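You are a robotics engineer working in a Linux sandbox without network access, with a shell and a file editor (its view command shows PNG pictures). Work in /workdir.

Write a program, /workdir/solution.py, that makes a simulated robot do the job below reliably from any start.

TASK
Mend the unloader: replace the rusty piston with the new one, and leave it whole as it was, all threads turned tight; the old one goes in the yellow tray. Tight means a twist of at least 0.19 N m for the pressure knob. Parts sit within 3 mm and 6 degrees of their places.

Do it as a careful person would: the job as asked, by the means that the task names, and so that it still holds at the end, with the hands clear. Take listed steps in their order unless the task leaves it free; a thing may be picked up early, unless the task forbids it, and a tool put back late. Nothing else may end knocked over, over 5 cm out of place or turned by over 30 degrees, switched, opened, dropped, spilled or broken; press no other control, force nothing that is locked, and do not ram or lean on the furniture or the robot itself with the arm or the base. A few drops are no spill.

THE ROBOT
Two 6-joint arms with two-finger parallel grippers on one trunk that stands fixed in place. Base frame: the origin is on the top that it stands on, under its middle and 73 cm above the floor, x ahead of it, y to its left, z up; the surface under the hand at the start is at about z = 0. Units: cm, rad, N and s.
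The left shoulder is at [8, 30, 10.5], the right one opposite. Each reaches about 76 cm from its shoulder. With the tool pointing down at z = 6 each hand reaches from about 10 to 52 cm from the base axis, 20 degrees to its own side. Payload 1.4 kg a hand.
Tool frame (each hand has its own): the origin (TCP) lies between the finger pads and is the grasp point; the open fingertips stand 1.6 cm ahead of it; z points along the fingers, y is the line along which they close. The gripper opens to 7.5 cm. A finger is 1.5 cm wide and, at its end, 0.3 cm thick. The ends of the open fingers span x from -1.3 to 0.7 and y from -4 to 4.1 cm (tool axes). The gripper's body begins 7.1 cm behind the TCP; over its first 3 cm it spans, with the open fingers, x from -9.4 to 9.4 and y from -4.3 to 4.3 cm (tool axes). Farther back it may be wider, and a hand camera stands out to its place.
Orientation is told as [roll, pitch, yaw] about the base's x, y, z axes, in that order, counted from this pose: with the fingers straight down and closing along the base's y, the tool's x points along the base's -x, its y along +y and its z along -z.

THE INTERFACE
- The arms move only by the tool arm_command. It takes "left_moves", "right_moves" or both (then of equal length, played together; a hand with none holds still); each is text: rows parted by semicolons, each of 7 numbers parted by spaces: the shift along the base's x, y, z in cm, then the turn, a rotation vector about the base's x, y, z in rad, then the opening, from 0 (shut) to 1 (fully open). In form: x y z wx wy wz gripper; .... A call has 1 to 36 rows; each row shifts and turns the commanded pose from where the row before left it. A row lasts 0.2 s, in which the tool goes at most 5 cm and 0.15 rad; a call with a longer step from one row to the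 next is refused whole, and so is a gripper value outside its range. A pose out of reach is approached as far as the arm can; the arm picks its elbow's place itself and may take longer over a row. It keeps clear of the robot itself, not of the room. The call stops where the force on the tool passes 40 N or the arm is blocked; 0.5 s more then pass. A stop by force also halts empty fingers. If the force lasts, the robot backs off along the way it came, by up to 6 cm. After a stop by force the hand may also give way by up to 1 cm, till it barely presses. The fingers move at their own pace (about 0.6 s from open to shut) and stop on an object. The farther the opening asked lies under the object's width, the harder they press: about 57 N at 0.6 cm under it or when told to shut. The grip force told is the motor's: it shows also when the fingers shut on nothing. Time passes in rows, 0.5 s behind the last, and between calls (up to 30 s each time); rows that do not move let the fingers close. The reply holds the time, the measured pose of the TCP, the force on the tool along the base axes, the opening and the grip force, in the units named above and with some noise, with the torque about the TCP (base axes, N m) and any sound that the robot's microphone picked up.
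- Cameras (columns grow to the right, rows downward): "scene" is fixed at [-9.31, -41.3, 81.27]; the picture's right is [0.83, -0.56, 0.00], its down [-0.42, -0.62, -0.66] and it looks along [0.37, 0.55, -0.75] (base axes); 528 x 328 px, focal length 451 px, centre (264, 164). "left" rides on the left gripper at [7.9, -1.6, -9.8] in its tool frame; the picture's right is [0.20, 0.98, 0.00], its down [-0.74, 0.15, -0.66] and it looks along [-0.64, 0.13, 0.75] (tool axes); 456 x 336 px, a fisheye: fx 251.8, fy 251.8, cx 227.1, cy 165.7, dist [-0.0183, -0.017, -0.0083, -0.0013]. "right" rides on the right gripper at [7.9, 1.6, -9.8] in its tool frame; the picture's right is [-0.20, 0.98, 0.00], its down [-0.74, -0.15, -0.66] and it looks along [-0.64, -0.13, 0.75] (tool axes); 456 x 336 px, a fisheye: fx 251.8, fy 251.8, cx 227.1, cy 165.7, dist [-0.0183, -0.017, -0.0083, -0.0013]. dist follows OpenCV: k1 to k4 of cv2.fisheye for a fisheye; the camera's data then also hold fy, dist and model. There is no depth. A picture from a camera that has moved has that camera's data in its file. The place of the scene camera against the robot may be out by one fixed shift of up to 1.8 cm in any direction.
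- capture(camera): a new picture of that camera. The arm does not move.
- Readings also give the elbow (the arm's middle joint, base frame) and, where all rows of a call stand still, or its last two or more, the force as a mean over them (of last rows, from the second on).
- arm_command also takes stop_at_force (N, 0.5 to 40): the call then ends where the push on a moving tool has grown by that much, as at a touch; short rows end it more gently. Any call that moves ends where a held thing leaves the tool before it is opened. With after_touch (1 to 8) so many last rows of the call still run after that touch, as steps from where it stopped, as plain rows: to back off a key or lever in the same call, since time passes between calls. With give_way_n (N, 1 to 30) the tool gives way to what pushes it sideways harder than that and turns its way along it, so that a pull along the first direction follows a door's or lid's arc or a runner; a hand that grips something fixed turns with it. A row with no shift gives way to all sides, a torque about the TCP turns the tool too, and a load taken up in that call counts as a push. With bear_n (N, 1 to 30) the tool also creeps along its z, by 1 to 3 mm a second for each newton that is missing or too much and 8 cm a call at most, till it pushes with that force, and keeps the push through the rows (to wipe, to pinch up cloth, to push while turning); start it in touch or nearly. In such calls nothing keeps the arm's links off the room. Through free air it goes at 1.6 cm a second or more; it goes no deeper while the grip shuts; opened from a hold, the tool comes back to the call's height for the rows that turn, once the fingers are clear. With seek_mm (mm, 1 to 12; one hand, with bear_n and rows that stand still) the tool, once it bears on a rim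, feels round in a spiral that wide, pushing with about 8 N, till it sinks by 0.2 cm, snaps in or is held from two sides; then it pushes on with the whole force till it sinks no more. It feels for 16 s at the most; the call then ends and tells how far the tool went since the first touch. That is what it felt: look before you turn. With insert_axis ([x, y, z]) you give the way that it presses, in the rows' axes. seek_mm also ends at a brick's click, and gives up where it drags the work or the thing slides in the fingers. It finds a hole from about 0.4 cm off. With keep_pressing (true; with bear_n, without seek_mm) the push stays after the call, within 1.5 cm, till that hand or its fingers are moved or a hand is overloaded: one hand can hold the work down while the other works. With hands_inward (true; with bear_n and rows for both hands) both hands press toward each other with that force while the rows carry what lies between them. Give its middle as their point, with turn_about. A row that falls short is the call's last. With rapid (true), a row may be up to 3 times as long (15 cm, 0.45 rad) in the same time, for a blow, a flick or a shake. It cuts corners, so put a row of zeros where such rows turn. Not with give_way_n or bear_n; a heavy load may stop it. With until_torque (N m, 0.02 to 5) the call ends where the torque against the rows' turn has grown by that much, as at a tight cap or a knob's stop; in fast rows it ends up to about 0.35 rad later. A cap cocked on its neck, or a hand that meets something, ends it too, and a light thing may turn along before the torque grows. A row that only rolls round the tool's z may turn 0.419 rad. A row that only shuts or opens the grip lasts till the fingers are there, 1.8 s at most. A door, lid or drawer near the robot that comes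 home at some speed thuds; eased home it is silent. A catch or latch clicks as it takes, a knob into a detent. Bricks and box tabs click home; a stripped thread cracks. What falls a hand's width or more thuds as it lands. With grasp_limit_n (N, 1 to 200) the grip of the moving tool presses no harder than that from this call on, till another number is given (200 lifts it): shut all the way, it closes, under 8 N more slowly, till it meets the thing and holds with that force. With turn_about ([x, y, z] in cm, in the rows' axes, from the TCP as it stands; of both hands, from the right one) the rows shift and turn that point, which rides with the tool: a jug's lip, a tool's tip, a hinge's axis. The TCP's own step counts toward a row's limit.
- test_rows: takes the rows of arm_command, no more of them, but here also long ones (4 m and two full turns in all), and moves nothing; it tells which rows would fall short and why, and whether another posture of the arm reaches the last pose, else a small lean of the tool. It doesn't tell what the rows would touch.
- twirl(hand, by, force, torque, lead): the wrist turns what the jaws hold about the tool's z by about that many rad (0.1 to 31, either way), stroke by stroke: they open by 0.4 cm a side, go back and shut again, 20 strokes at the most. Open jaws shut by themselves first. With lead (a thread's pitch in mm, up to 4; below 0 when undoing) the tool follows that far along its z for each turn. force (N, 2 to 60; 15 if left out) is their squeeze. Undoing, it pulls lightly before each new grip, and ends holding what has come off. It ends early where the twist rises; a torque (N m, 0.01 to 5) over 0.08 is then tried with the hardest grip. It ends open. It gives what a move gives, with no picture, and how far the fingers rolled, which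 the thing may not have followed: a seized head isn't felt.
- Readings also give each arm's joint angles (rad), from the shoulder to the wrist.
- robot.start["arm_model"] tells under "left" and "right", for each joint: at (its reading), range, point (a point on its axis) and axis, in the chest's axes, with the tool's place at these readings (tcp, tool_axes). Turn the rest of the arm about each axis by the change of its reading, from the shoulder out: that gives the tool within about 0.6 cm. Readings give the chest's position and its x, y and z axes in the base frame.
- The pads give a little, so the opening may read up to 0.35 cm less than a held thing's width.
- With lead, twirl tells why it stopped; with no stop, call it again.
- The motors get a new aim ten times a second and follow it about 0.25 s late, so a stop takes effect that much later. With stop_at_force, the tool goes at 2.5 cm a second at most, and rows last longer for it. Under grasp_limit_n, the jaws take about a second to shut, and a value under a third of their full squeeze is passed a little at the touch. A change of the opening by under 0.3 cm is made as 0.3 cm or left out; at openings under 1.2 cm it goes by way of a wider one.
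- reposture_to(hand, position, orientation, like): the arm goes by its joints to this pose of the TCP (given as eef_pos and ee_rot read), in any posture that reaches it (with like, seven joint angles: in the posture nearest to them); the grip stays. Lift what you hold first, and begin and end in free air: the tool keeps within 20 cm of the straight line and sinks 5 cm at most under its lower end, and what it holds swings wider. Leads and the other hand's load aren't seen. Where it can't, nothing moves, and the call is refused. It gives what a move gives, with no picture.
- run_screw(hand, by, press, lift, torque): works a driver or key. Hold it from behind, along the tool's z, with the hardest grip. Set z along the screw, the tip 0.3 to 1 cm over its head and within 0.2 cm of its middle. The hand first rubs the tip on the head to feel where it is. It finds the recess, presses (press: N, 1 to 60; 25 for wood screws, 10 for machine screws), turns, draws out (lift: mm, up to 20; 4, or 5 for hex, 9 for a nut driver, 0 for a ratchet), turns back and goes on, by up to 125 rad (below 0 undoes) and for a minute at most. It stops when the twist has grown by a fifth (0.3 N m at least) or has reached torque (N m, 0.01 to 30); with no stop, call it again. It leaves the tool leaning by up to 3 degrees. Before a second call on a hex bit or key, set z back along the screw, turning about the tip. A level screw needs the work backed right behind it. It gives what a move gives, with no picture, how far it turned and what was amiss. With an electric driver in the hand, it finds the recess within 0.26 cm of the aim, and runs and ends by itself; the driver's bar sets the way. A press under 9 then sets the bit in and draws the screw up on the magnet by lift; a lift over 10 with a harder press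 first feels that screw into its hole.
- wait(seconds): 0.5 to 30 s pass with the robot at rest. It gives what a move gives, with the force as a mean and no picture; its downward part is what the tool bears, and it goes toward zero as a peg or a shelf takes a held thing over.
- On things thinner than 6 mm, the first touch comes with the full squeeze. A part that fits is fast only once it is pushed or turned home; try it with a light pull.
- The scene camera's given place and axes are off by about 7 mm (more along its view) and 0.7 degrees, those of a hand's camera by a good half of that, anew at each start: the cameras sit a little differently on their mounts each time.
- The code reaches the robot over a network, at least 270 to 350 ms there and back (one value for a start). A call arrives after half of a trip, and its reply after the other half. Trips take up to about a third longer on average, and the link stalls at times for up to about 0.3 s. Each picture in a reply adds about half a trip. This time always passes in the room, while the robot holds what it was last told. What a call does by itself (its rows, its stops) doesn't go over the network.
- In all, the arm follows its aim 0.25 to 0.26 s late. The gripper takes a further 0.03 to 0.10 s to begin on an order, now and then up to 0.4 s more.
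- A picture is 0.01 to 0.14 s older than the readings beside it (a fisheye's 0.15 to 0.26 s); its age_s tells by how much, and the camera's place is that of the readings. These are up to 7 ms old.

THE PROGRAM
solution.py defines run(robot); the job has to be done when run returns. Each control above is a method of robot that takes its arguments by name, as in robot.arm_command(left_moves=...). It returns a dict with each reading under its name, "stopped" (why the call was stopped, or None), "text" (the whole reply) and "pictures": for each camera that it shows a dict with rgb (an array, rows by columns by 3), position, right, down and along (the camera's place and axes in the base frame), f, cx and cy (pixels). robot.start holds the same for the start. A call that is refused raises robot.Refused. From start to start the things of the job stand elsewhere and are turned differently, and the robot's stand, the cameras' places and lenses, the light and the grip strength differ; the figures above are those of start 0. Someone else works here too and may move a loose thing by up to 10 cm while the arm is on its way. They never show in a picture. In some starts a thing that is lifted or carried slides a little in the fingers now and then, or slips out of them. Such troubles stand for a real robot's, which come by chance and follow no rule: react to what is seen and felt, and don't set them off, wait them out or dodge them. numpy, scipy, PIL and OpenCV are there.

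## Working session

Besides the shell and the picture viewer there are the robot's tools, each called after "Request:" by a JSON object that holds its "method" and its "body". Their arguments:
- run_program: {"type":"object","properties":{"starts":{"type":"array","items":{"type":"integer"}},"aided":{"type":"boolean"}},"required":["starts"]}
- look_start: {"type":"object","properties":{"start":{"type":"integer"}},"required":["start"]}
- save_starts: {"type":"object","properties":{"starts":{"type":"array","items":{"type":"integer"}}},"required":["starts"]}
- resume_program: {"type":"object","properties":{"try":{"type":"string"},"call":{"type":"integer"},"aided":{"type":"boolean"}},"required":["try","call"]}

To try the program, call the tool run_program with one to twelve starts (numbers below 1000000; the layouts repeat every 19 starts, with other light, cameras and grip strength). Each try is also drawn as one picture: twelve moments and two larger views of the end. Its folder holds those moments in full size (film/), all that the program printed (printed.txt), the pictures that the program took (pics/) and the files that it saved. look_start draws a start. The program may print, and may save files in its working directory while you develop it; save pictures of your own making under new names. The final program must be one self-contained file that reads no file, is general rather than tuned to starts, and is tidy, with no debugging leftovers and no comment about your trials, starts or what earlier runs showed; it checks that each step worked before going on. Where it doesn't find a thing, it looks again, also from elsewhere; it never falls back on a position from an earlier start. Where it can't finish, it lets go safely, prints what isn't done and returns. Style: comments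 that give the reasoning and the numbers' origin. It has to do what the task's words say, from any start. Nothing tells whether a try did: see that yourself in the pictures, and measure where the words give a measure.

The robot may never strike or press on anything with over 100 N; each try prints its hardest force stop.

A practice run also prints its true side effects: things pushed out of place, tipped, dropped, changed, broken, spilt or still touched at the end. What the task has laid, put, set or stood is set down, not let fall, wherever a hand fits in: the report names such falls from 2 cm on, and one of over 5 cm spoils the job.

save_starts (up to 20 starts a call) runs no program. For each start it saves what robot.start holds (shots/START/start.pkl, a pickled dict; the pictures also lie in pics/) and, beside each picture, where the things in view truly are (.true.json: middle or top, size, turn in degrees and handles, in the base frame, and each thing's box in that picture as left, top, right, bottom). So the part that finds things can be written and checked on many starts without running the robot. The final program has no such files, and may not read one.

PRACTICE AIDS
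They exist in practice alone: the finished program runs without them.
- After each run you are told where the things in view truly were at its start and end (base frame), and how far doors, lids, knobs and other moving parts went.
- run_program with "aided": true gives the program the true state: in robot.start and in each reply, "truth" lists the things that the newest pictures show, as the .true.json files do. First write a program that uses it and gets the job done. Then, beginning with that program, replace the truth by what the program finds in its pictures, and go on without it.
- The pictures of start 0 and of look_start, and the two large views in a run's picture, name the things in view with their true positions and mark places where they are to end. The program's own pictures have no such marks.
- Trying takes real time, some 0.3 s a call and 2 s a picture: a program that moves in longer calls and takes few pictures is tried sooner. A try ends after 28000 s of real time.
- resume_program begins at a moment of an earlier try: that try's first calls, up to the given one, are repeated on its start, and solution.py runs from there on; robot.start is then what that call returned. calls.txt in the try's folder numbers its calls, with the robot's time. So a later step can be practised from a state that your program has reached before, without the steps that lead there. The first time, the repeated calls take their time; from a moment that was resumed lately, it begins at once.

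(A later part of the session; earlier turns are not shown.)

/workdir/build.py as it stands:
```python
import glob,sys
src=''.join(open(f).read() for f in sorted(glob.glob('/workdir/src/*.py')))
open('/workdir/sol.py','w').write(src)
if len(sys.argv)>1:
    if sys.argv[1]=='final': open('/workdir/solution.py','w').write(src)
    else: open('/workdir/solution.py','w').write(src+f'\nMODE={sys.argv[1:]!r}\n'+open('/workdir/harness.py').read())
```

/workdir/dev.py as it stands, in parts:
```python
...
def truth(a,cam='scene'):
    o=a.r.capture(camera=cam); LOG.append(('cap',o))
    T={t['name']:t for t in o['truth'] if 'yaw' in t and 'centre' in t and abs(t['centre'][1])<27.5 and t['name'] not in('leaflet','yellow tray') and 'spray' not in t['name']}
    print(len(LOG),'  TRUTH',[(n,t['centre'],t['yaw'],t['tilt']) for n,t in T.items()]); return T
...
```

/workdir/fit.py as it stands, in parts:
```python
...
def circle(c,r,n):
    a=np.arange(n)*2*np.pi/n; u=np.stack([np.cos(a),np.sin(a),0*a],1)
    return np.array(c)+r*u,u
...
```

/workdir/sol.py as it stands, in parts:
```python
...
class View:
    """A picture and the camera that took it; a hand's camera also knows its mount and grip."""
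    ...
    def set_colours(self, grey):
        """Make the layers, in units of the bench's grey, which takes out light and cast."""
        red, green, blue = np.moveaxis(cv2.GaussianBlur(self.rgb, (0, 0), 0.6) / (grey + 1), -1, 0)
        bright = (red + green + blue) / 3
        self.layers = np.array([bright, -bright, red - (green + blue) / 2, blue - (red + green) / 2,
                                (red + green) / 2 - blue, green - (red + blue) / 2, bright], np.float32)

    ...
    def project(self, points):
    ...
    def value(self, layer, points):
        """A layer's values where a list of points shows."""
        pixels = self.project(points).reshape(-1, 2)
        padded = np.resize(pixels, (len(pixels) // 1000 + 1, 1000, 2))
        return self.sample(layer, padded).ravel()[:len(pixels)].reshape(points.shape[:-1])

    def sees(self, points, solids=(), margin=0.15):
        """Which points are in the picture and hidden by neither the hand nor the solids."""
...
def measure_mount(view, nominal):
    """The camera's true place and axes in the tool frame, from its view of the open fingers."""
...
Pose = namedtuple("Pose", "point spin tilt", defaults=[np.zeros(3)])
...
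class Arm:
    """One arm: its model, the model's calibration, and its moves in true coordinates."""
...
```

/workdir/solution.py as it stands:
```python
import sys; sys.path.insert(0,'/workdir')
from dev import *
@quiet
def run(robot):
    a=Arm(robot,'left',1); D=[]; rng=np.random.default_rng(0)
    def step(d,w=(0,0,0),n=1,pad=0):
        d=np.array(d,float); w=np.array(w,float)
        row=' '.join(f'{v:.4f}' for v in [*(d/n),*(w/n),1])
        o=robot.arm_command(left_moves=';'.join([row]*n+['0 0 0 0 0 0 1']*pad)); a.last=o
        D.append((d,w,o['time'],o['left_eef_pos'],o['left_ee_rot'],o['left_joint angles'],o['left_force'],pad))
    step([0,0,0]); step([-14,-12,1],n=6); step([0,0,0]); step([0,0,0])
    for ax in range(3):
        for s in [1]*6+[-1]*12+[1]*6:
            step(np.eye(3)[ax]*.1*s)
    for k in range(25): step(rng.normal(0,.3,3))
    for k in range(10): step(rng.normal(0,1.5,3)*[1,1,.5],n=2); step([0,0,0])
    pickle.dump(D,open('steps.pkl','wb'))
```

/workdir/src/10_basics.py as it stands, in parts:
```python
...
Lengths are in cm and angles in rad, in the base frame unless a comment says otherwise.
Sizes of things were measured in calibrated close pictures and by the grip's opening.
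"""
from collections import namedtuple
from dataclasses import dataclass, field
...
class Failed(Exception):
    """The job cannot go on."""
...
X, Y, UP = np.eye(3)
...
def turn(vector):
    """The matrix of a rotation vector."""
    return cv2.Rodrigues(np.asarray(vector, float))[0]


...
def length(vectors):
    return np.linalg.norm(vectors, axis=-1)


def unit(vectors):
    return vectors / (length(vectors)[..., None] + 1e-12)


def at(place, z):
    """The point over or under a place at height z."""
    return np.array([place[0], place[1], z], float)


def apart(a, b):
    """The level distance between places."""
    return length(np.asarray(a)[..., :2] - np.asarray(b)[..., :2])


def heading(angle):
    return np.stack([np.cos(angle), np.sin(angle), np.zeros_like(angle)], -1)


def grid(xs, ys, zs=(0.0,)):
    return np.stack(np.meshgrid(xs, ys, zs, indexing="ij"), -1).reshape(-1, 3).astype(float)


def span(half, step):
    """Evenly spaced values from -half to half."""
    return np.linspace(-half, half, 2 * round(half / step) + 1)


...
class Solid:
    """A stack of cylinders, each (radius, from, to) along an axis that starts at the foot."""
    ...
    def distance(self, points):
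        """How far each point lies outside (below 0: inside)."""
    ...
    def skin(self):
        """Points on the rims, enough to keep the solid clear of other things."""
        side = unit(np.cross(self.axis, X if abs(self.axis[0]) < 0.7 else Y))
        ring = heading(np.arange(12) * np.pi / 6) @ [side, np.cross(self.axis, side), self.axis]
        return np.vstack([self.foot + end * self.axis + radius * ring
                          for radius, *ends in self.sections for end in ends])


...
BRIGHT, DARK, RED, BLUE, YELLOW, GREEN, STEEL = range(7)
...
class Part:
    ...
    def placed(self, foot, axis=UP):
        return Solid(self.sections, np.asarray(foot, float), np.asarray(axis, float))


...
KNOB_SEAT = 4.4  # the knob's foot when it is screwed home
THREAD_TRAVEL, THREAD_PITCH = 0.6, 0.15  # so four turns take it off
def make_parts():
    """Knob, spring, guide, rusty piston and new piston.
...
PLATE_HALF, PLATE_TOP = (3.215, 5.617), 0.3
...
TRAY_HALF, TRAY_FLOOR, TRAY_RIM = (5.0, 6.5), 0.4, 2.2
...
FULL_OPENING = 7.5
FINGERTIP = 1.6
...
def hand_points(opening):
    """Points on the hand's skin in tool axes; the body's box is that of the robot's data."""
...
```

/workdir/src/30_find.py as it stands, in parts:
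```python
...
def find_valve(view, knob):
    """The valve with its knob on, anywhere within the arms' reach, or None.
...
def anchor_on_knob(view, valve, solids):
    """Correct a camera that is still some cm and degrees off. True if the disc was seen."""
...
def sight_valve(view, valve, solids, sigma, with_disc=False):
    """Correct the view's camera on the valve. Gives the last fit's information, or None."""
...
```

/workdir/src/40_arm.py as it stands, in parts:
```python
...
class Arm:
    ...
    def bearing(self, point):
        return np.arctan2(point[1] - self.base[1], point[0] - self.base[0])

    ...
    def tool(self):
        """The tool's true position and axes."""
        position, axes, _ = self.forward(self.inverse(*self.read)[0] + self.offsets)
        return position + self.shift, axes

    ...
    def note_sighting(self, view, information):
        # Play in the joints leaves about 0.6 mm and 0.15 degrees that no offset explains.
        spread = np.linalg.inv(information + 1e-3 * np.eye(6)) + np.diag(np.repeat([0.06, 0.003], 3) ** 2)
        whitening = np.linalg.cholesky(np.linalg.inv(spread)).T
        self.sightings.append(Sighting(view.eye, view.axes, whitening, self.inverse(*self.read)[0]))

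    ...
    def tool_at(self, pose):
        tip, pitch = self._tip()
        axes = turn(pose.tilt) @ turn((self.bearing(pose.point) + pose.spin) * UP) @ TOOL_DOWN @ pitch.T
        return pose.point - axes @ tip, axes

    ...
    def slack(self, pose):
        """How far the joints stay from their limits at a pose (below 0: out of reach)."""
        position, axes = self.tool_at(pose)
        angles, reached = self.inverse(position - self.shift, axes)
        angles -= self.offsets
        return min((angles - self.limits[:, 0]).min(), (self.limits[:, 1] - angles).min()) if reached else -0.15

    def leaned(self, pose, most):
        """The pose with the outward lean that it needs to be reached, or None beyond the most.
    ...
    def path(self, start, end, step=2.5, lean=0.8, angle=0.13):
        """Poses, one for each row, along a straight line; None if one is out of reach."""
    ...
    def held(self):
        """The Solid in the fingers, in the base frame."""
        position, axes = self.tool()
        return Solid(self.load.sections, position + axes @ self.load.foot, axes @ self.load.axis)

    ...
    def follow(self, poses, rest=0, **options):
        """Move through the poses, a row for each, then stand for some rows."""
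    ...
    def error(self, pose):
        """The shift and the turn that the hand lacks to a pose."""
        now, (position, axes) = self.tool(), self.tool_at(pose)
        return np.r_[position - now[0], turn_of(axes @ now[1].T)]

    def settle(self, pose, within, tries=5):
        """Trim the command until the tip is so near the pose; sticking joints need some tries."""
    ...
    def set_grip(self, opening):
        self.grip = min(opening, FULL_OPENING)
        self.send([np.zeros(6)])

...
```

```bash
cd /workdir && cat > src/50_bench.py <<'EOF'


# ---------------------------------------------------------------------------- the bench

LEAFLET_SLOPE = 0.42  # how far its face leans back for each cm of height, at the least
OWN_HALF_WIDTH = 25.0  # the tape lines lie so far from the valve; beyond them is other work
NEIGHBOUR_HEIGHT = 7.5

Tray = namedtuple("Tray", "centre yaw")
Edge = namedtuple("Edge", "point normal")  # the leaflet's foot; the normal points into it


def box_distance(points, centre, yaw, half, top):
    local = (points - at(centre, 0.0)) @ turn(yaw * UP)
    out = np.concatenate([abs(local[..., :2]) - half, local[..., 2:] - top], -1)
    return length(np.maximum(out, 0)) + np.minimum(out.max(-1), 0)


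class Bench:
    """What stands on the bench, as far as it has been seen."""

    def __init__(self, valve, parts):
        self.valve, self.parts, self.tray = valve, parts, None
        # Until it is seen, the leaflet counts as standing as near as leaves room to work.
        self.leaflet = Edge(valve.foot + 7.0 * X, X)
        self.trunk = Solid(((6.0, 0.0, 10.0), (3.5, 10.0, 90.0)), np.zeros(3), UP)
        self.taken = []  # spots that turned out not to be bare

    def solids(self, without=None):
        return self.valve.solids() + [part.solid for part in self.parts
                                      if part.solid is not None and part is not without]

    def room(self, places):
        """How far places lie inside this job's part of the bench."""
        return np.min([(self.leaflet.point - places) @ self.leaflet.normal, places[..., 0] - 2.0,
                       OWN_HALF_WIDTH + 2.0 - abs(places[..., 1] - self.valve.foot[1]),
                       self.trunk.distance(places * [1, 1, 0] + 5 * UP)], 0)

    def to_tray(self, points):
        if self.tray is None:
            return np.full(points.shape[:-1], np.inf)
        return box_distance(points, *self.tray, TRAY_HALF, TRAY_RIM)

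    def to_plate(self, points):
        return box_distance(points, self.valve.foot, self.valve.yaw, PLATE_HALF, 1.0)

    def clearance(self, points, without=None):
        """The least distance from the points to anything but the bench top."""
        leaflet = (self.leaflet.point - points) @ self.leaflet.normal + LEAFLET_SLOPE * points[:, 2]
        neighbours = np.maximum(OWN_HALF_WIDTH + 1.0 - abs(points[:, 1] - self.valve.foot[1]),
                                points[:, 2] - NEIGHBOUR_HEIGHT)
        gaps = [solid.distance(points) for solid in self.solids(without) + [self.trunk]]
        return np.min(gaps + [0.9 * leaflet, neighbours, self.to_tray(points), self.to_plate(points)])

    def places(self, step):
        """A grid over this job's part of the bench."""
        places = self.valve.foot + grid(span(36.0, step), span(OWN_HALF_WIDTH, step))
        return places[self.room(places) > 0]

    def colour(self, view):
        """Scale the view's layers to the bench top, where enough of it shows."""
        places = self.places(1.5)
        places = places[(self.to_tray(places) > 1) & (self.to_plate(places) > 1)]
        balance(view, places[view.sees(places, self.solids())])
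        return view


def balance(view, places):
    if len(places) > 20:
        columns, rows = view.project(places).astype(int).T
        view.set_colours(np.median(view.rgb[rows, columns], 0))


def find_leaflet(views, bench):
    """The straight line beyond the valve where grey bench turns into white paper, or None."""
    best, best_score = None, 12.0
    for yaw in span(0.24, 0.03):
        normal = heading(yaw)
        feet = bench.valve.foot + np.arange(5.0, 28.0, 0.2)[:, None] * X
        points = feet[:, None] + span(15.0, 1.0)[:, None] * np.cross(UP, normal)
        scores = np.zeros(len(feet))
        for view in views:
            before, beyond = (view.value(BRIGHT, points + gap * normal) for gap in (-0.6, 0.5))
            paper = (before < 1.35) & (view.value(YELLOW, points + 0.5 * normal) < 0.45 * beyond)
            scores += (np.clip((beyond - before) / 0.4, -1, 1) * paper * view.sees(points)).sum(1)
        if scores.max() > best_score:
            best, best_score = Edge(feet[np.argmax(scores)], normal), scores.max()
    return best


def find_tray(views, bench):
    """The rectangle of the tray's size that covers the most yellow and the least bare bench."""
    step = 0.4
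    xs, ys = np.arange(0.0, 60.0, step), bench.valve.foot[1] + span(OWN_HALF_WIDTH + 6, step)
    # At half its height the tray's near and far side overhang its outline alike.
    points = grid(xs, ys, [TRAY_RIM / 2]).reshape(len(xs), len(ys), 3)
    votes = np.zeros(points.shape[:2])
    for view in views:
        bright, yellowness, redness = (view.value(layer, points) for layer in (BRIGHT, YELLOW, RED))
        yellow = (yellowness > 0.55 * bright) & (bright > 0.4) & (view.value(GREEN, points) > 0)
        bare = (abs(yellowness) + abs(redness) < 0.2) & (abs(bright - 1) < 0.35)
        votes += (1.0 * yellow - bare) * view.sees(points, bench.solids()) * (bench.room(points) > -3)
    votes = np.clip(votes, -1, 1).astype(np.float32)
    # The tape lines and the valve's brass cannot fill a third of the rectangle.
    best, best_score = None, 0.35
    window = grid(span(9.2, step), span(9.2, step))
    for yaw in np.arange(0, np.pi, 0.07):
        shape = box_distance(window, np.zeros(3), yaw, np.add(TRAY_HALF, 0.3), 1.0) < 0
        shape = shape.reshape(round(np.sqrt(len(window))), -1) / shape.sum()
        scores = cv2.filter2D(votes, -1, shape, borderType=cv2.BORDER_CONSTANT)
        if scores.max() > best_score:
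            best, best_score = Tray(at(points.reshape(-1, 3)[np.argmax(scores)], 0.0), yaw), scores.max()
    return best


def is_bare(view, spot, radius, solids):
    return True


def find_part(view, part, bench, near, radius):
    return None


def find_load(view, part, solid, tool_axes):
    return solid
EOF
cat > src/60_job.py <<'EOF'


# ------------------------------------------------------------------------------ the job

TRANSIT = 7.0  # nothing travels lower, since the knob (6 cm) may have been moved into the way
TIGHT = 0.5  # N m read at the wrist: the 0.19 asked for, plus the joint's friction, plus margin


class Job:
    def __init__(self, robot):
        self.robot = robot
        self.arms = [Arm(robot, "left"), Arm(robot, "right")]
        self.knob, self.spring, self.guide, self.old, self.new = self.parts = make_parts()
        self.bench = self.main = self.helper = self.out = None

    def mend(self):
        self.survey()
        for part in (self.knob, self.spring, self.guide):
            self.take(self.main, part)
            self.park(self.main, part)
        self.take(self.main, self.old)
        self.scrap(self.main, self.old)
        for part in (self.new, self.guide, self.spring, self.knob):
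            self.take(self.main, part)
            self.insert(self.main, part)
        self.rest(self.main)

    # --- getting about

    def rest_pose(self, arm):
        """Folded up in front of its own shoulder, out of the other arm's way."""
        return Pose(at(arm.base + [15.0, 3.0 * np.sign(arm.base[1]), 0.0], 16.0), 0.0)

    def rest(self, arm):
        if self.bench is None or self.out is not arm:
            arm.follow(arm.path(arm.pose(), self.rest_pose(arm), step=3.5))
        else:
            self.travel(arm, self.rest_pose(arm))
            self.out = None

    def route(self, arm, goal):
        """Up, across and down to the goal, as low as is clear of everything; or None."""
        here = arm.pose()
        lowest = TRANSIT + here.point[2] - arm.skin(here._replace(tilt=np.zeros(3)))[:, 2].min()
        for height in np.arange(max(lowest, min(here.point[2], goal.point[2])), 24.0, 1.0):
            up, over = (pose._replace(point=at(pose.point, max(height, pose.point[2]))) for pose in (here, goal))
            probes = arm.path(up, over, step=1.0)
            if probes is None:
                return None
            opening = max(arm.opening, arm.grip)
            if all(self.bench.clearance(arm.skin(pose, opening)) > 1.2 for pose in probes[1:] or probes):
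                legs = [arm.path(here, up, step=1.5), arm.path(up, over), arm.path(over, goal, step=1.5)]
                # A row of standstill at each corner keeps the lagging arm from cutting it.
                return None if None in legs else [pose for leg in legs for pose in leg + leg[-1:]]
        return None

    def travel(self, arm, goal):
        if self.out not in (None, arm):
            self.rest(self.out)
        self.out = arm
        for _ in range(3):
            poses = self.route(arm, goal)
            if poses is None:
                raise Failed(f"the {arm.side} hand has no clear way to {np.round(goal.point, 1)}")
            arm.trim *= 0.5  # most of it was friction, which the next move changes
            if arm.follow(poses):
                return
        raise Failed(f"the {arm.side} hand is stopped on its way to {np.round(goal.point, 1)}")

    def straight(self, arm, goal, step=1.0):
        """A slow, short move along a line that the caller knows to be free."""
        poses = arm.path(arm.pose(), goal, step)
        if poses is None:
            raise Failed(f"the {arm.side} hand cannot reach {np.round(goal.point, 1)}")
        arm.follow(poses)

    def choose_spin(self, arm, point, rise, opening, part):
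        """The turn of the hand at a point that is clearest of other things and lets it rise
        straight up; None if the hand does not reach the point or does not fit there."""
        now, best, best_score = arm.pose().spin, None, -np.inf
        for spin in span(1.8, 0.15):
            pose = Pose(point, spin)
            raised = arm.leaned(Pose(point + rise * UP, spin), 0.25) if arm.slack(pose) > 0.05 else None
            if raised is None:
                continue
            position, axes = arm.tool_at(pose)
            # The camera's line of sight to the fingers must be free as well.
            sight = np.linspace(0.45, 1.0, 8)[:, None] * arm.mount[0]
            gap = self.bench.clearance(
                position + np.vstack([hand_points(opening), sight]) @ axes.T, without=part)
            limit = 0.2 if part.place == "valve" or apart(point, self.bench.valve.foot) < 1 else 2.0
            score = min(gap, limit) - 12 * length(raised.tilt) - 0.15 * abs(spin - now) - 0.1 * abs(spin)
            if (gap > 0.4 or limit < 1) and score > best_score:
                best, best_score = spin, score
        return best

    # --- looking

    def look(self, arm):
        return self.bench.colour(arm.look())

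    def scene(self):
        view = View(self.robot.capture(camera="scene")["pictures"]["scene"])
        if self.bench is not None:
            return self.bench.colour(view)
        places = grid(np.arange(10.0, 36.0), span(20.0, 1.0))
        balance(view, places[view.sees(places)])
        return view

    def survey(self):
        """Find the valve, calibrate both arms on it, and find the leaflet and the tray."""
        scenes = [self.scene()]
        for arm in self.arms:
            arm.grip = FULL_OPENING
            self.rest(arm)
        scenes.append(self.scene())
        valve = find_valve(scenes[1], self.knob) or find_valve(scenes[0], self.knob)
        if valve is None:
            raise Failed("the valve is nowhere to be seen")
        self.bench = Bench(valve, self.parts)
        self.knob.solid = self.knob.placed(at(valve.foot, KNOB_SEAT))
        self.main, self.helper = sorted(self.arms, key=lambda arm: apart(arm.base, valve.foot))
        views = self.calibrate(self.helper) + self.calibrate(self.main)
        self.bench.trunk.foot = at(self.main.tool()[0] - self.main.read[0], 0.0)
        self.bench.leaflet = find_leaflet(views + scenes, self.bench) or self.bench.leaflet
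        self.bench.tray = find_tray(views + scenes, self.bench)
        self.new.solid = self.first_piston(views, scenes)

    def first_piston(self, views, scenes):
        return None

    def calibrate(self, arm):
        """Look at the valve from all round and fit the arm's model to what it shows."""
        valve, looks, sharp = self.bench.valve, [], None
        # The first look is from well clear, as the valve's place may be 3 cm off until then.
        for swing, back, height in ((0.0, 9.0, 16.0), (0.8, 7.0, 13.8), (1.6, 2.5, 13.8), (0.0, 1.0, 13.8),
                                    (-1.6, 2.5, 13.8), (-0.8, 7.0, 13.8)):
            yaw = arm.bearing(valve.foot) + swing
            point = at(valve.foot - back * heading(yaw), height)
            pose = arm.leaned(Pose(point, yaw - arm.bearing(point)), 0.5 if looks else 0.8)
            if pose is None or self.route(arm, pose) is None:
                continue
            self.travel(arm, pose)
            view = self.look(arm)
            looks.append((view, arm.read))
            # In the mean of the pictures the fingers stay sharp and all else blurs.
            sharp = copy(view)
            sharp.rgb = np.mean([view.rgb for view, _ in looks], 0)
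            self.bench.colour(sharp)
            arm.mount = measure_mount(sharp, arm.told_mount) or arm.mount
            if anchor_on_knob(arm.placed(view, arm.tool()), valve, self.bench.solids()):
                information = sight_valve(view, valve, self.bench.solids(), (1.0, 0.1), with_disc=True)
                if information is not None:
                    arm.note_sighting(view, information)
                    arm.calibrate(valve)
        if arm is self.main and len(arm.sightings) < 3:
            raise Failed("the valve does not show well enough to steer by")
        now, views = arm.read, []
        for view, arm.read in looks:
            views.append(arm.placed(view, arm.tool()))
        arm.read = now
        return views

    def look_at_valve(self, arm):
        """Look, and take the arm's last bit of error here out by the valve's plate."""
        view = self.look(arm)
        solids = self.bench.solids() + ([] if arm.load is None else [arm.held()])
        eye, axes = view.eye, view.axes
        if sight_valve(view, self.bench.valve, solids, (0.2, 0.003)) is not None:
            top = at(self.bench.valve.foot, 7.0)
            arm.shift = arm.shift + top - (eye + axes @ view.axes.T @ (top - view.eye))
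        return arm.placed(view, arm.tool())

    def measure_load(self, arm, part, view):
        position, axes = arm.tool()
        solid = find_load(view, part, arm.held(), axes)
        arm.load = part.placed((solid.foot - position) @ axes, solid.axis @ axes)

    # --- taking

    def take(self, arm, part):
        if part.place == "valve":
            self.take_from_valve(arm, part)
        else:
            self.take_from_bench(arm, part)

    def open_for(self, part):
        """An opening that leaves 1.3 cm on each side of the part's widest place."""
        return min(2 * max(radius for radius, _, _ in part.sections) + 2.6, FULL_OPENING)

    def grasp(self, arm, part):
        """Shut the fingers on a part. True if the grip reads its width."""
        arm.set_grip(0.0)
        if abs(arm.opening - part.width) > 0.22:
            return False
        position, axes = arm.tool()
        # The fingers centre the part between them and square it to their pads.
        foot, axis = (part.solid.foot - position) @ axes, part.solid.axis @ axes
        arm.load = part.placed(foot * [1, 0, 1], unit(axis * [1, 0, 1]))
        part.place, part.solid = "hand", None
        return True

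    def take_from_valve(self, arm, part):
        foot = self.bench.valve.foot
        if part is not self.knob:
            part.solid = part.placed(at(foot, part.seat))
        point = part.solid.foot + part.hold * UP
        spin = -1.7 if part is self.knob else self.choose_spin(
            arm, point, part.clear - part.seat + 0.3, self.open_for(part), part)
        arm.grip = self.open_for(part)
        self.travel(arm, Pose(at(foot, part.solid.foot[2] + part.height + FINGERTIP + 1.0), spin))
        self.look_at_valve(arm)
        if part is self.knob:
            self.unscrew(arm)
        else:
            pose = Pose(point, spin)
            self.straight(arm, pose)
            arm.settle(pose, 0.1)
            self.look_at_valve(arm)
            arm.settle(pose, 0.1)
            if not self.grasp(arm, part):
                raise Failed(f"the grip reads {arm.opening} on the {part.name}")
            self.look(arm)
        below = {self.knob: self.spring, self.spring: self.guide, self.guide: self.old}.get(part)
        if below is not None:
            below.solid = below.placed(at(foot, below.seat))
            self.old.solid = self.old.placed(at(foot, self.old.seat))
        self.straight(arm, Pose(at(foot, part.clear + 0.8), arm.pose().spin), 0.5)
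        self.measure_load(arm, part, self.look_at_valve(arm))

    def take_from_bench(self, arm, part):
        for _ in range(4):
            point = part.solid.foot + part.hold * UP
            spin = self.choose_spin(arm, point, 1.0, self.open_for(part), part)
            if spin is None:
                raise Failed(f"the {part.name} is out of reach")
            arm.grip = self.open_for(part)
            self.travel(arm, Pose(at(point, max(part.height + FINGERTIP + 1.5, 7.0)), spin))
            solid = find_part(self.look(arm), part, self.bench, point, 12.0)
            if solid is None:
                raise Failed(f"the {part.name} is not there")
            part.solid = solid
            if apart(solid.foot, point) > 1.0:
                continue
            pose = Pose(solid.foot + part.hold * UP, spin)
            self.straight(arm, pose._replace(point=at(pose.point, arm.pose().point[2])))
            self.straight(arm, pose)
            arm.settle(pose, 0.15)
            solid = find_part(self.look(arm), part, self.bench, point, 12.0)
            if solid is None:
                raise Failed(f"the {part.name} is not there")
            part.solid = solid
            if apart(solid.foot, pose.point) > 1.0:
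                continue
            arm.settle(Pose(solid.foot + part.hold * UP, spin), 0.12)
            if not self.grasp(arm, part):
                raise Failed(f"the grip reads {arm.opening} on the {part.name}")
            self.look(arm)
            self.straight(arm, Pose(arm.pose().point + 3.0 * UP, spin))
            self.measure_load(arm, part, self.look(arm))
            return
        raise Failed(f"the {part.name} is not there")

    # --- putting down

    def press_down(self, arm, pose, lowest, steer_above=-np.inf):
        """Go down from a pose in steps till something holds the tip up; gives the pose asked last.

        The arm is a spring of about 3.5 N a cm, so a step or two too many press with 2 N.
        """
        height = arm.pose().point[2]
        while height > lowest:
            pose = pose._replace(point=pose.point - 0.4 * UP)
            arm.follow([pose])
            height, before = arm.pose().point[2], height
            if before - height < 0.14 and height - pose.point[2] > 0.45:
                break
            if height > steer_above:
                arm.trim += 0.6 * arm.error(pose) * [1, 1, 0, 1, 1, 1]
        return pose

    def let_go(self, arm, part, place):
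        """Take the load off the arm, so that it does not spring, and open the fingers."""
        pose = arm.pose()
        arm.trim *= 0.5
        arm.follow([pose._replace(point=pose.point - 0.1 * UP)])
        part.place, part.solid, arm.load = place, arm.held(), None
        arm.set_grip(self.open_for(part))

    def set_down(self, arm, part, spot, spin, place):
        floor = spot[2]
        pose = Pose(spot + 0.7 * UP, spin)
        self.straight(arm, pose)
        self.press_down(arm, pose, floor - 0.8)
        self.let_go(arm, part, place)
        part.solid = part.placed(at(part.solid.foot, floor))
        pose = arm.pose()
        self.straight(arm, Pose(at(pose.point, floor + part.height + FINGERTIP + 1.5), pose.spin))
        part.solid = find_part(self.look(arm), part, self.bench, part.solid.foot, 3.0) or part.solid

    def parking_spots(self, arm):
        """Free spots, the best first: clear of all else, and near the valve and the arm."""
        bench = self.bench
        spots = bench.places(1.5)
        gaps = [bench.room(spots) - 4.5, bench.to_tray(spots) - 3.0, bench.to_plate(spots) - 3.5,
                apart(spots, bench.valve.foot) - 8.0]
        gaps += [apart(spots, part.solid.foot) - 5.0 for part in self.parts if part.solid is not None]
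        gaps += [apart(spots, spot) - 4.0 for spot in bench.taken]
        gap = np.min(gaps, 0)
        score = (np.minimum(gap, 2.5) - 0.2 * apart(spots, bench.valve.foot)
                 - 0.25 * np.maximum(abs(apart(spots, arm.base) - 29.0) - 9.0, 0))
        order = np.argsort(-score)
        return spots[order[gap[order] > 0]]

    def park(self, arm, part):
        for spot in self.parking_spots(arm)[:40]:
            spin = self.choose_spin(arm, spot, 1.0, self.open_for(part), part)
            if spin is None:
                continue
            self.travel(arm, Pose(at(spot, TRANSIT), spin))
            view = self.look(arm)
            self.measure_load(arm, part, view)
            if is_bare(view, spot, 3.0, [arm.held()]):
                return self.set_down(arm, part, spot, spin, "bench")
            self.bench.taken.append(spot)
        raise Failed(f"there is no free spot for the {part.name}")

    def scrap(self, arm, part):
        for _ in range(4):
            tray = self.bench.tray
            spots = tray.centre + grid(span(2.0, 1.0), span(3.5, 1.0), [TRAY_FLOOR]) @ turn(tray.yaw * UP).T
            for spot in spots[np.argsort(apart(spots, tray.centre))]:
                spin = self.choose_spin(arm, spot, 1.0, self.open_for(part), part)
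                if spin is not None:
                    break
            else:
                raise Failed("the tray is out of reach")
            self.travel(arm, Pose(at(spot, TRANSIT), spin))
            view = self.look(arm)
            self.measure_load(arm, part, view)
            self.bench.tray = find_tray([view], self.bench) or tray
            if box_distance(spot, *self.bench.tray, TRAY_HALF, 9.0) < -2.3:
                return self.set_down(arm, part, spot, spin, "tray")
        raise Failed("the tray is not there")

    # --- fitting

    def wiggle(self, arm, pose, radius):
        """Circle round a pose that presses lightly. True if the part sank."""
        height = arm.pose().point[2]
        ring = radius * heading(np.linspace(0, 2.25 * np.pi, 10))
        arm.follow([pose._replace(point=pose.point + offset) for offset in ring] + [pose])
        return arm.pose().point[2] < height - 0.2

    def lower_in(self, arm, part, pose):
        """Lower a part that hangs over the valve. True if it came down to its seat."""
        for _ in range(4):
            pose = self.press_down(arm, pose, part.seat - 0.8, steer_above=part.entry - 0.2)
            near_seat = arm.pose().point[2] < part.seat + 0.22
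            # Friction swallows some 1.5 mm of each circle.
            if not any(self.wiggle(arm, pose, radius) for radius in ((0.3,) if near_seat else (0.3, 0.45, 0.6))):
                break
        return abs(arm.pose().point[2] - part.seat) < 0.3

    def insert(self, arm, part):
        foot = self.bench.valve.foot
        spin = 1.7 if part is self.knob else self.choose_spin(
            arm, at(foot, part.seat), part.clear - part.seat + 0.6, self.open_for(part), part)
        hover = Pose(at(foot, part.clear + 0.7), spin)
        self.travel(arm, hover)
        for _ in range(4):
            for _ in range(2):
                self.measure_load(arm, part, self.look_at_valve(arm))
                arm.settle(arm.leaned(hover, 0.5), 0.08)
            pose = Pose(at(foot, part.entry + 0.7), spin)
            if part.clear > part.entry + 1.0:
                self.straight(arm, pose, 0.4)
            else:
                pose = hover
            if self.lower_in(arm, part, pose):
                break
            self.straight(arm, hover, 0.5)
        else:
            raise Failed(f"the {part.name} does not go in")
        if part is self.knob:
            self.screw_on(arm)
        else:
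            self.let_go(arm, part, "valve")
            part.solid = part.placed(at(foot, part.seat))
        self.look_at_valve(arm)
        self.straight(arm, Pose(at(foot, part.solid.foot[2] + part.height + FINGERTIP + 1.0), arm.pose().spin))
        self.look_at_valve(arm)

    # --- the knob

    def stroke_range(self, arm):
        """The least and the most spin that the wrist allows round the knob."""
        point = at(self.bench.valve.foot, KNOB_SEAT + self.knob.hold + 1.0)
        spins = [spin for spin in span(2.2, 0.05) if arm.leaned(Pose(point, spin), 0.04) is not None]
        return spins[0] + 0.1, spins[-1] - 0.1

    def grip_knob(self, arm, spin, risen):
        """Swing the open hand round the knob, which has risen so far, and take hold of it."""
        knob = self.knob
        knob.solid = knob.placed(at(self.bench.valve.foot, KNOB_SEAT + risen))
        pose = Pose(knob.solid.foot + knob.hold * UP, spin)
        arm.follow(arm.path(arm.pose(), pose, step=1.0, angle=0.3), rapid=True)
        arm.settle(pose, 0.15, tries=2)
        if not self.grasp(arm, knob):
            raise Failed(f"the grip reads {arm.opening} on the knob")

    def free_knob(self, arm):
        self.knob.place, self.knob.solid, arm.load = "valve", arm.held(), None
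        arm.set_grip(FULL_OPENING)

    def unscrew(self, arm):
        low, high = self.stroke_range(arm)
        risen = 0.0
        for _ in range(14):
            self.grip_knob(arm, low, risen)
            start = arm.pose()
            rise = min((high - low) / (2 * np.pi) * THREAD_PITCH, THREAD_TRAVEL - risen)
            end = Pose(start.point + rise * UP, high)
            arm.follow(arm.path(start, end))
            height = arm.pose().point[2]
            # A pull of about 3 N lifts it once it has left the thread.
            arm.follow(arm.path(end, end._replace(point=end.point + 0.9 * UP), step=0.45))
            if arm.pose().point[2] > height + 0.4:
                return
            risen += rise
            self.free_knob(arm)
        raise Failed("the knob does not come off")

    def screw_on(self, arm):
        low, high = self.stroke_range(arm)
        risen = THREAD_TRAVEL
        for stroke in range(14):
            if stroke:
                self.grip_knob(arm, high, risen)
            start = arm.pose()
            # It is pressed down lightly, so that the thread takes.
            end = Pose(start.point - 0.5 * UP, low)
            start = start._replace(point=end.point)
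            whole = arm.follow([start] + arm.path(start, end), until_torque=0.25)
            risen = max(risen - (start.spin - arm.pose().spin) / (2 * np.pi) * THREAD_PITCH, 0.0)
            if not whole and self.tighten(arm, low):
                self.let_go(arm, self.knob, "valve")
                self.knob.solid = self.knob.placed(at(self.bench.valve.foot, KNOB_SEAT))
                return
            self.free_knob(arm)
        raise Failed("the knob does not get tight")

    def tighten(self, arm, low):
        """Turn on in small steps. True once the wrist holds the twist, twice running."""
        pose, firm = arm.pose(), 0
        while pose.spin > low and firm < 2:
            pose = pose._replace(spin=pose.spin - 0.04)
            arm.follow([pose], rest=2)
            firm = firm + 1 if arm.twist > TIGHT else 0
        return firm == 2


def run(robot):
    job = Job(robot)
    job.mend()
EOF
sed -i 's/^from collections import namedtuple/from collections import namedtuple\nfrom copy import copy/' src/10_basics.py
cat > harness.py <<'EOF'

# ======================= practice harness (never part of the final file) =======================
import pickle as _pk, contextlib as _cl, traceback as _tb, time as _tm, json as _js
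np.set_printoptions(suppress=True,precision=2,linewidth=200)
_NAMES={'knob':'pressure knob','spring':'blue spring','guide':'piston guide','rusty piston':'rusty piston','new piston':'new piston'}
class _H: log=[]; truth={}; seen={}; job=None; t=0; valve=None; views=[]; n=0
class _Proxy:
    def __init__(s,r,replay=None):
        s.r=r; s.Refused=getattr(r,'Refused',Exception); s.replay=replay or []; s.start=s.replay.pop(0)[2] if replay else r.start
        _H.log.append(('start',{},s.start)); s.note(s.start)
    def note(s,o):
        if o.get('truth') is not None and o.get('pictures'):
            _H.seen={t['name']:t for t in o['truth'] if not(t['name']=='leaflet' and abs(t['centre'][1])>25)}; _H.truth.update(_H.seen)
            if _H.valve is None and 'pressure knob' in _H.seen: _H.valve=at(_H.seen['pressure knob']['centre'],0)
    def __getattr__(s,name):
        def call(**kw):
            o=s.replay.pop(0)[2] if s.replay else getattr(s.r,name)(**kw)
            _H.n+=1; _H.log.append((name,kw,o)); s.note(o); _H.t=o.get('time',_H.t)
            if name=='arm_command':
                k='left' if 'left_moves' in kw else 'right'; rows=kw[k+'_moves'].split(';')
                a=_H.job and [a for a in _H.job.arms if a.side==k][0]
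                extra=[x for x in o if 'out of reach' in x or 'sound' in x or 'heard' in x or 'microphone' in x]
                print(f'   #{_H.n} t{o["time"]} {k[0]} n{len(rows)} {o[k+"_eef_pos"]} {o[k+"_ee_rot"]} F{o[k+"_force"]} Tz{o[k+"_wrist_torque"][2]} op{o[k+"_opening"]}',('!! '+str(o['stopped'])) if o['stopped'] else '',('!! '+str([(x,o[x]) for x in extra])) if extra else '')
            return o
        return call
def _to_world(p): return np.array(p,float)-_H.valve+_H.job.bench.valve.foot
def _true(part,seen=True):
    t=(_H.seen if seen else _H.truth).get(_NAMES[part.name])
    return None if t is None else (_to_world(t['centre']),t['tilt'])
def _mid(s): return s.foot+s.sections[-1][2]/2*s.axis
def _wrap(cls,name,after=None):
    f=getattr(cls,name)
    def g(*a,**k):
        nm=' '.join(getattr(x,'name',getattr(x,'side','')) for x in a[1:] if isinstance(x,(Part,Arm)))
        if after is None: print(f'> {name} {nm} #{_H.n} t{_H.t}')
        r=f(*a,**k)
        if after: after(r,*a)
        return r
    setattr(cls,name,g)
def _after_look(v,job,*a):
    v.index=_H.n; arm=a[0] if a else None
    _H.views.append(dict(n=_H.n,eye=v.eye.copy(),axes=v.axes.copy(),mount=v.mount,opening=v.opening,side=arm and arm.side,tool=arm and arm.tool(),
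        load=arm and arm.load and (arm.load.sections,arm.load.foot,arm.load.axis),
        parts=[(p.name,p.place,p.solid and (p.solid.foot,p.solid.axis)) for p in job.parts],
        bench=job.bench and dict(valve=(job.bench.valve.foot,job.bench.valve.yaw),tray=job.bench.tray and tuple(job.bench.tray),leaflet=tuple(job.bench.leaflet))))
    if arm is not None and arm.load is not None and _H.valve is not None:
        p=[p for p in job.parts if p.place=='hand'][0]; t=_true(p)
        if t: print(f'  HELD {p.name} #{_H.n} true-believed (tool axes)',(t[0]-_mid(arm.held()))@arm.tool()[1],'tilt',t[1],'believed',round(np.degrees(np.arccos(min(1,arm.held().axis[2]))),1))
def _after_valve(v,job,arm):
    d=_H.views[-1]; print('  VALVEFIX',v.eye-d['eye']); d['eye']=v.eye.copy(); d['tool']=arm.tool()
def _after_cal(r,job,arm): print('  CAL',arm.side,len(arm.sightings),'of',len(r),'dq',np.degrees(arm.offsets),'shift',arm.shift,'mount',arm.mount[0]-arm.told_mount[0])
def _after_survey(r,job):
    b=job.bench; print('  BENCH valve',b.valve.foot,round(b.valve.yaw,2),'main',job.main.side,'leaflet',b.leaflet.point,b.leaflet.normal,'tray',b.tray and (b.tray.centre,round(np.degrees(b.tray.yaw))))
    if _H.valve is not None:
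        L=_H.truth.get('leaflet'); T=_H.truth.get('scrap')
        if L: n=heading(np.radians(L['yaw']+90)); print('  LEAFLET err',round((b.leaflet.point-(_to_world(L['centre'])-9.65*n))@n,1),L['yaw']+90,round(np.degrees(np.arcsin(b.leaflet.normal[1]))))
        if T and b.tray: print('  TRAY err',(b.tray.centre-_to_world(T['top']))[:2],(np.degrees(b.tray.yaw)-T['yaw']+90)%180-90)
for _n in 'take park scrap insert unscrew screw_on set_down lower_in wiggle tighten survey rest'.split(): 
    if hasattr(Job,_n): _wrap(Job,_n)
_wrap(Job,'look',_after_look); _wrap(Job,'scene',_after_look); _wrap(Job,'look_at_valve',_after_valve); _wrap(Job,'calibrate',_after_cal); _wrap(Job,'survey',_after_survey)
if 'stub' in MODE:
    def find_part(view,part,bench,near,radius):
        t=_true(part)
        if t is None: return None
        print('  PART',part.name,t[0]-at(near,t[0][2]),t[1]); return part.placed(at(t[0],0.4 if part.place=='tray' else 0))
    def _fp(job,*a): return job.new.placed(at(_true(job.new,False)[0],0))
    Job.first_piston=_fp
    def find_load(view,part,solid,axes):
        t=_true(part)
        if t is None: return solid
        d=t[0]-_mid(solid)
        return solid if length(d)<.25 else part.placed(solid.foot+d,solid.axis)
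_init=Job.__init__
def _i(s,r): _H.job=None; _init(s,r); _H.job=s
Job.__init__=_i
_run=run
def run(robot):
    replay=None
    for m in MODE:
        if m.startswith('replay='): f,n=m[7:].split(':'); replay=_pk.load(open(f'/workdir/{f}/log.pkl','rb'))['log'][:int(n)+1]
    with open('out.txt','w',buffering=1) as h, _cl.redirect_stdout(h):
        t0=_tm.process_time()
        try: _run(_Proxy(robot,replay)); print('END')
        except Exception: print('CRASH',_tb.format_exc())
        finally:
            print('cpu',round(_tm.process_time()-t0),'t',_H.t,'calls',_H.n)
            _pk.dump(dict(log=_H.log,views=_H.views,valve=_H.valve),open('log.pkl','wb'))
    print([l.strip()[:150] for l in open('out.txt') if not l.startswith((' ','>'))][-3:])
EOF
python build.py stub && python -c "import solution"
```

```text
(no output)
```

Request:
{"method": "run_program", "body": {"starts": [0,1], "aided": true}}

```text
start 0: the program ran to its end; ended at 1129 s after 747 calls; force stops 0; side effects: unloader does not stay where it was left; picture: runs/020_start0/film.png
truly, at the start (base frame, cm): new piston middle [38.5, 5.2, 2.2], turned -63.0 degrees; pressure knob middle [29.5, 2.0, 7.4], turned -90.0 degrees; scrap top [16.3, -1.6, 0.4], turned 167.0 degrees; green spray tip middle [37.3, 31.5, 2.1], turned -90.0 degrees; red spray tip middle [32.9, 31.5, 2.1], turned -90.0 degrees; nozzle cone middle [30.5, -28.0, 3.4], turned -90.0 degrees; rotor middle [33.5, -36.0, 1.9], turned -90.0 degrees; black spray tip middle [28.5, 31.5, 2.1], turned -90.0 degrees; white spray tip middle [24.1, 31.5, 2.1], turned -90.0 degrees; gauze filter middle [24.5, -36.0, 1.3], turned -90.0 degrees; yellow spray tip middle [19.7, 31.5, 2.1], turned -90.0 degrees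; nozzle inlet body middle [30.5, -47.0, 2.2], turned -90.0 degrees; control panel middle [32.0, 51.5, 2.3], turned -90.0 degrees; leaflet middle [57.9, -47.0, 13.3], turned -90.0 degrees; hour meter middle [18.5, 39.0, 1.3], turned -102.0 degrees; leaflet middle [57.9, 51.5, 13.3], turned -90.0 degrees
truly, at the end (base frame, cm): piston guide middle [29.5, 2.0, 5.9], turned -90.0 degrees; blue spring middle [29.5, 1.9, 8.1], turned -88.0 degrees; pressure knob middle [29.5, 2.0, 7.4], turned 18.0 degrees; rusty piston middle [16.0, -1.8, 2.6], turned -113.0 degrees; scrap top [16.3, -1.6, 0.4], turned 167.0 degrees; gauze filter middle [24.5, -36.0, 1.3], turned -90.0 degrees; nozzle cone middle [30.5, -28.0, 3.4], turned -90.0 degrees; yellow tray middle [16.3, -1.6, 1.1], turned 167.0 degrees; rotor middle [33.5, -36.0, 1.9], turned -90.0 degrees; leaflet middle [55.7, 5.2, 13.3], turned -90.0 degrees; red spray tip middle [32.9, 31.5, 2.1], turned -90.0 degrees; black spray tip middle [28.5, 31.5, 2.1], turned -90.0 degrees; green spray tip middle [37.3, 31.5, 2.1], turned -90.0 degrees; white spray tip middle [24.1, 31.5, 2.1], turned -90.0 degrees; yellow spray tip middle [19.7, 31.5, 2.1], turned -90.0 degrees; leaflet middle [57.9, -47.0, 13.3], turned -90.0 degrees
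['<run_path>.Lost: it slipped out of the fingers', '', 'cpu 11 t 1129.0 calls 747']

start 1: the program ran to its end; ended at 807 s after 502 calls; force stops 0; side effects: none; picture: runs/020_start1/film.png
truly, at the start (base frame, cm): new piston middle [26.3, -2.5, 2.2], turned 46.0 degrees; pressure knob middle [34.5, 2.0, 7.4], turned -90.0 degrees; scrap top [34.5, -13.8, 0.4], turned -59.0 degrees; red spray tip middle [37.9, 31.5, 2.1], turned -90.0 degrees; green spray tip middle [42.3, 31.5, 2.1], turned -90.0 degrees; nozzle cone middle [35.5, -28.0, 3.4], turned -90.0 degrees; black spray tip middle [33.5, 31.5, 2.1], turned -90.0 degrees; rotor middle [38.5, -36.0, 1.9], turned -90.0 degrees; white spray tip middle [29.1, 31.5, 2.1], turned -90.0 degrees; gauze filter middle [29.5, -36.0, 1.3], turned -90.0 degrees; yellow spray tip middle [24.7, 31.5, 2.1], turned -90.0 degrees; yellow tray middle [34.5, -13.8, 1.1], turned -59.0 degrees; nozzle inlet body middle [35.5, -47.0, 2.2], turned -90.0 degrees; hour meter middle [23.5, 39.0, 1.3], turned -102.0 degrees; control panel middle [37.0, 51.5, 2.3], turned -90.0 degrees; pressure gauge middle [23.3, 47.0, 1.4], turned -65.0 degrees
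truly, at the end (base frame, cm): pressure knob middle [34.5, 2.0, 7.4], turned 59.0 degrees; rusty piston middle [34.0, -13.0, 2.6], turned -102.0 degrees; scrap top [34.5, -13.8, 0.4], turned -59.0 degrees; yellow spray tip middle [24.7, 31.5, 2.1], turned -90.0 degrees; hour meter middle [23.5, 39.0, 1.3], turned -102.0 degrees; white spray tip middle [29.1, 31.5, 2.1], turned -90.0 degrees; gauze filter middle [29.5, -36.0, 1.3], turned -90.0 degrees; black spray tip middle [33.5, 31.5, 2.1], turned -90.0 degrees; pressure gauge middle [23.3, 47.0, 1.4], turned -65.0 degrees; nozzle cone middle [35.5, -28.0, 3.4], turned -90.0 degrees; red spray tip middle [37.9, 31.5, 2.1], turned -90.0 degrees; rotor middle [38.5, -36.0, 1.9], turned -90.0 degrees; nozzle inlet body middle [35.5, -47.0, 2.2], turned -90.0 degrees; green spray tip middle [42.3, 31.5, 2.1], turned -90.0 degrees; control panel middle [37.0, 51.5, 2.3], turned -90.0 degrees; yellow tray middle [34.5, -13.8, 1.1], turned -59.0 degrees
['END', 'cpu 12 t 806.7 calls 502']
```

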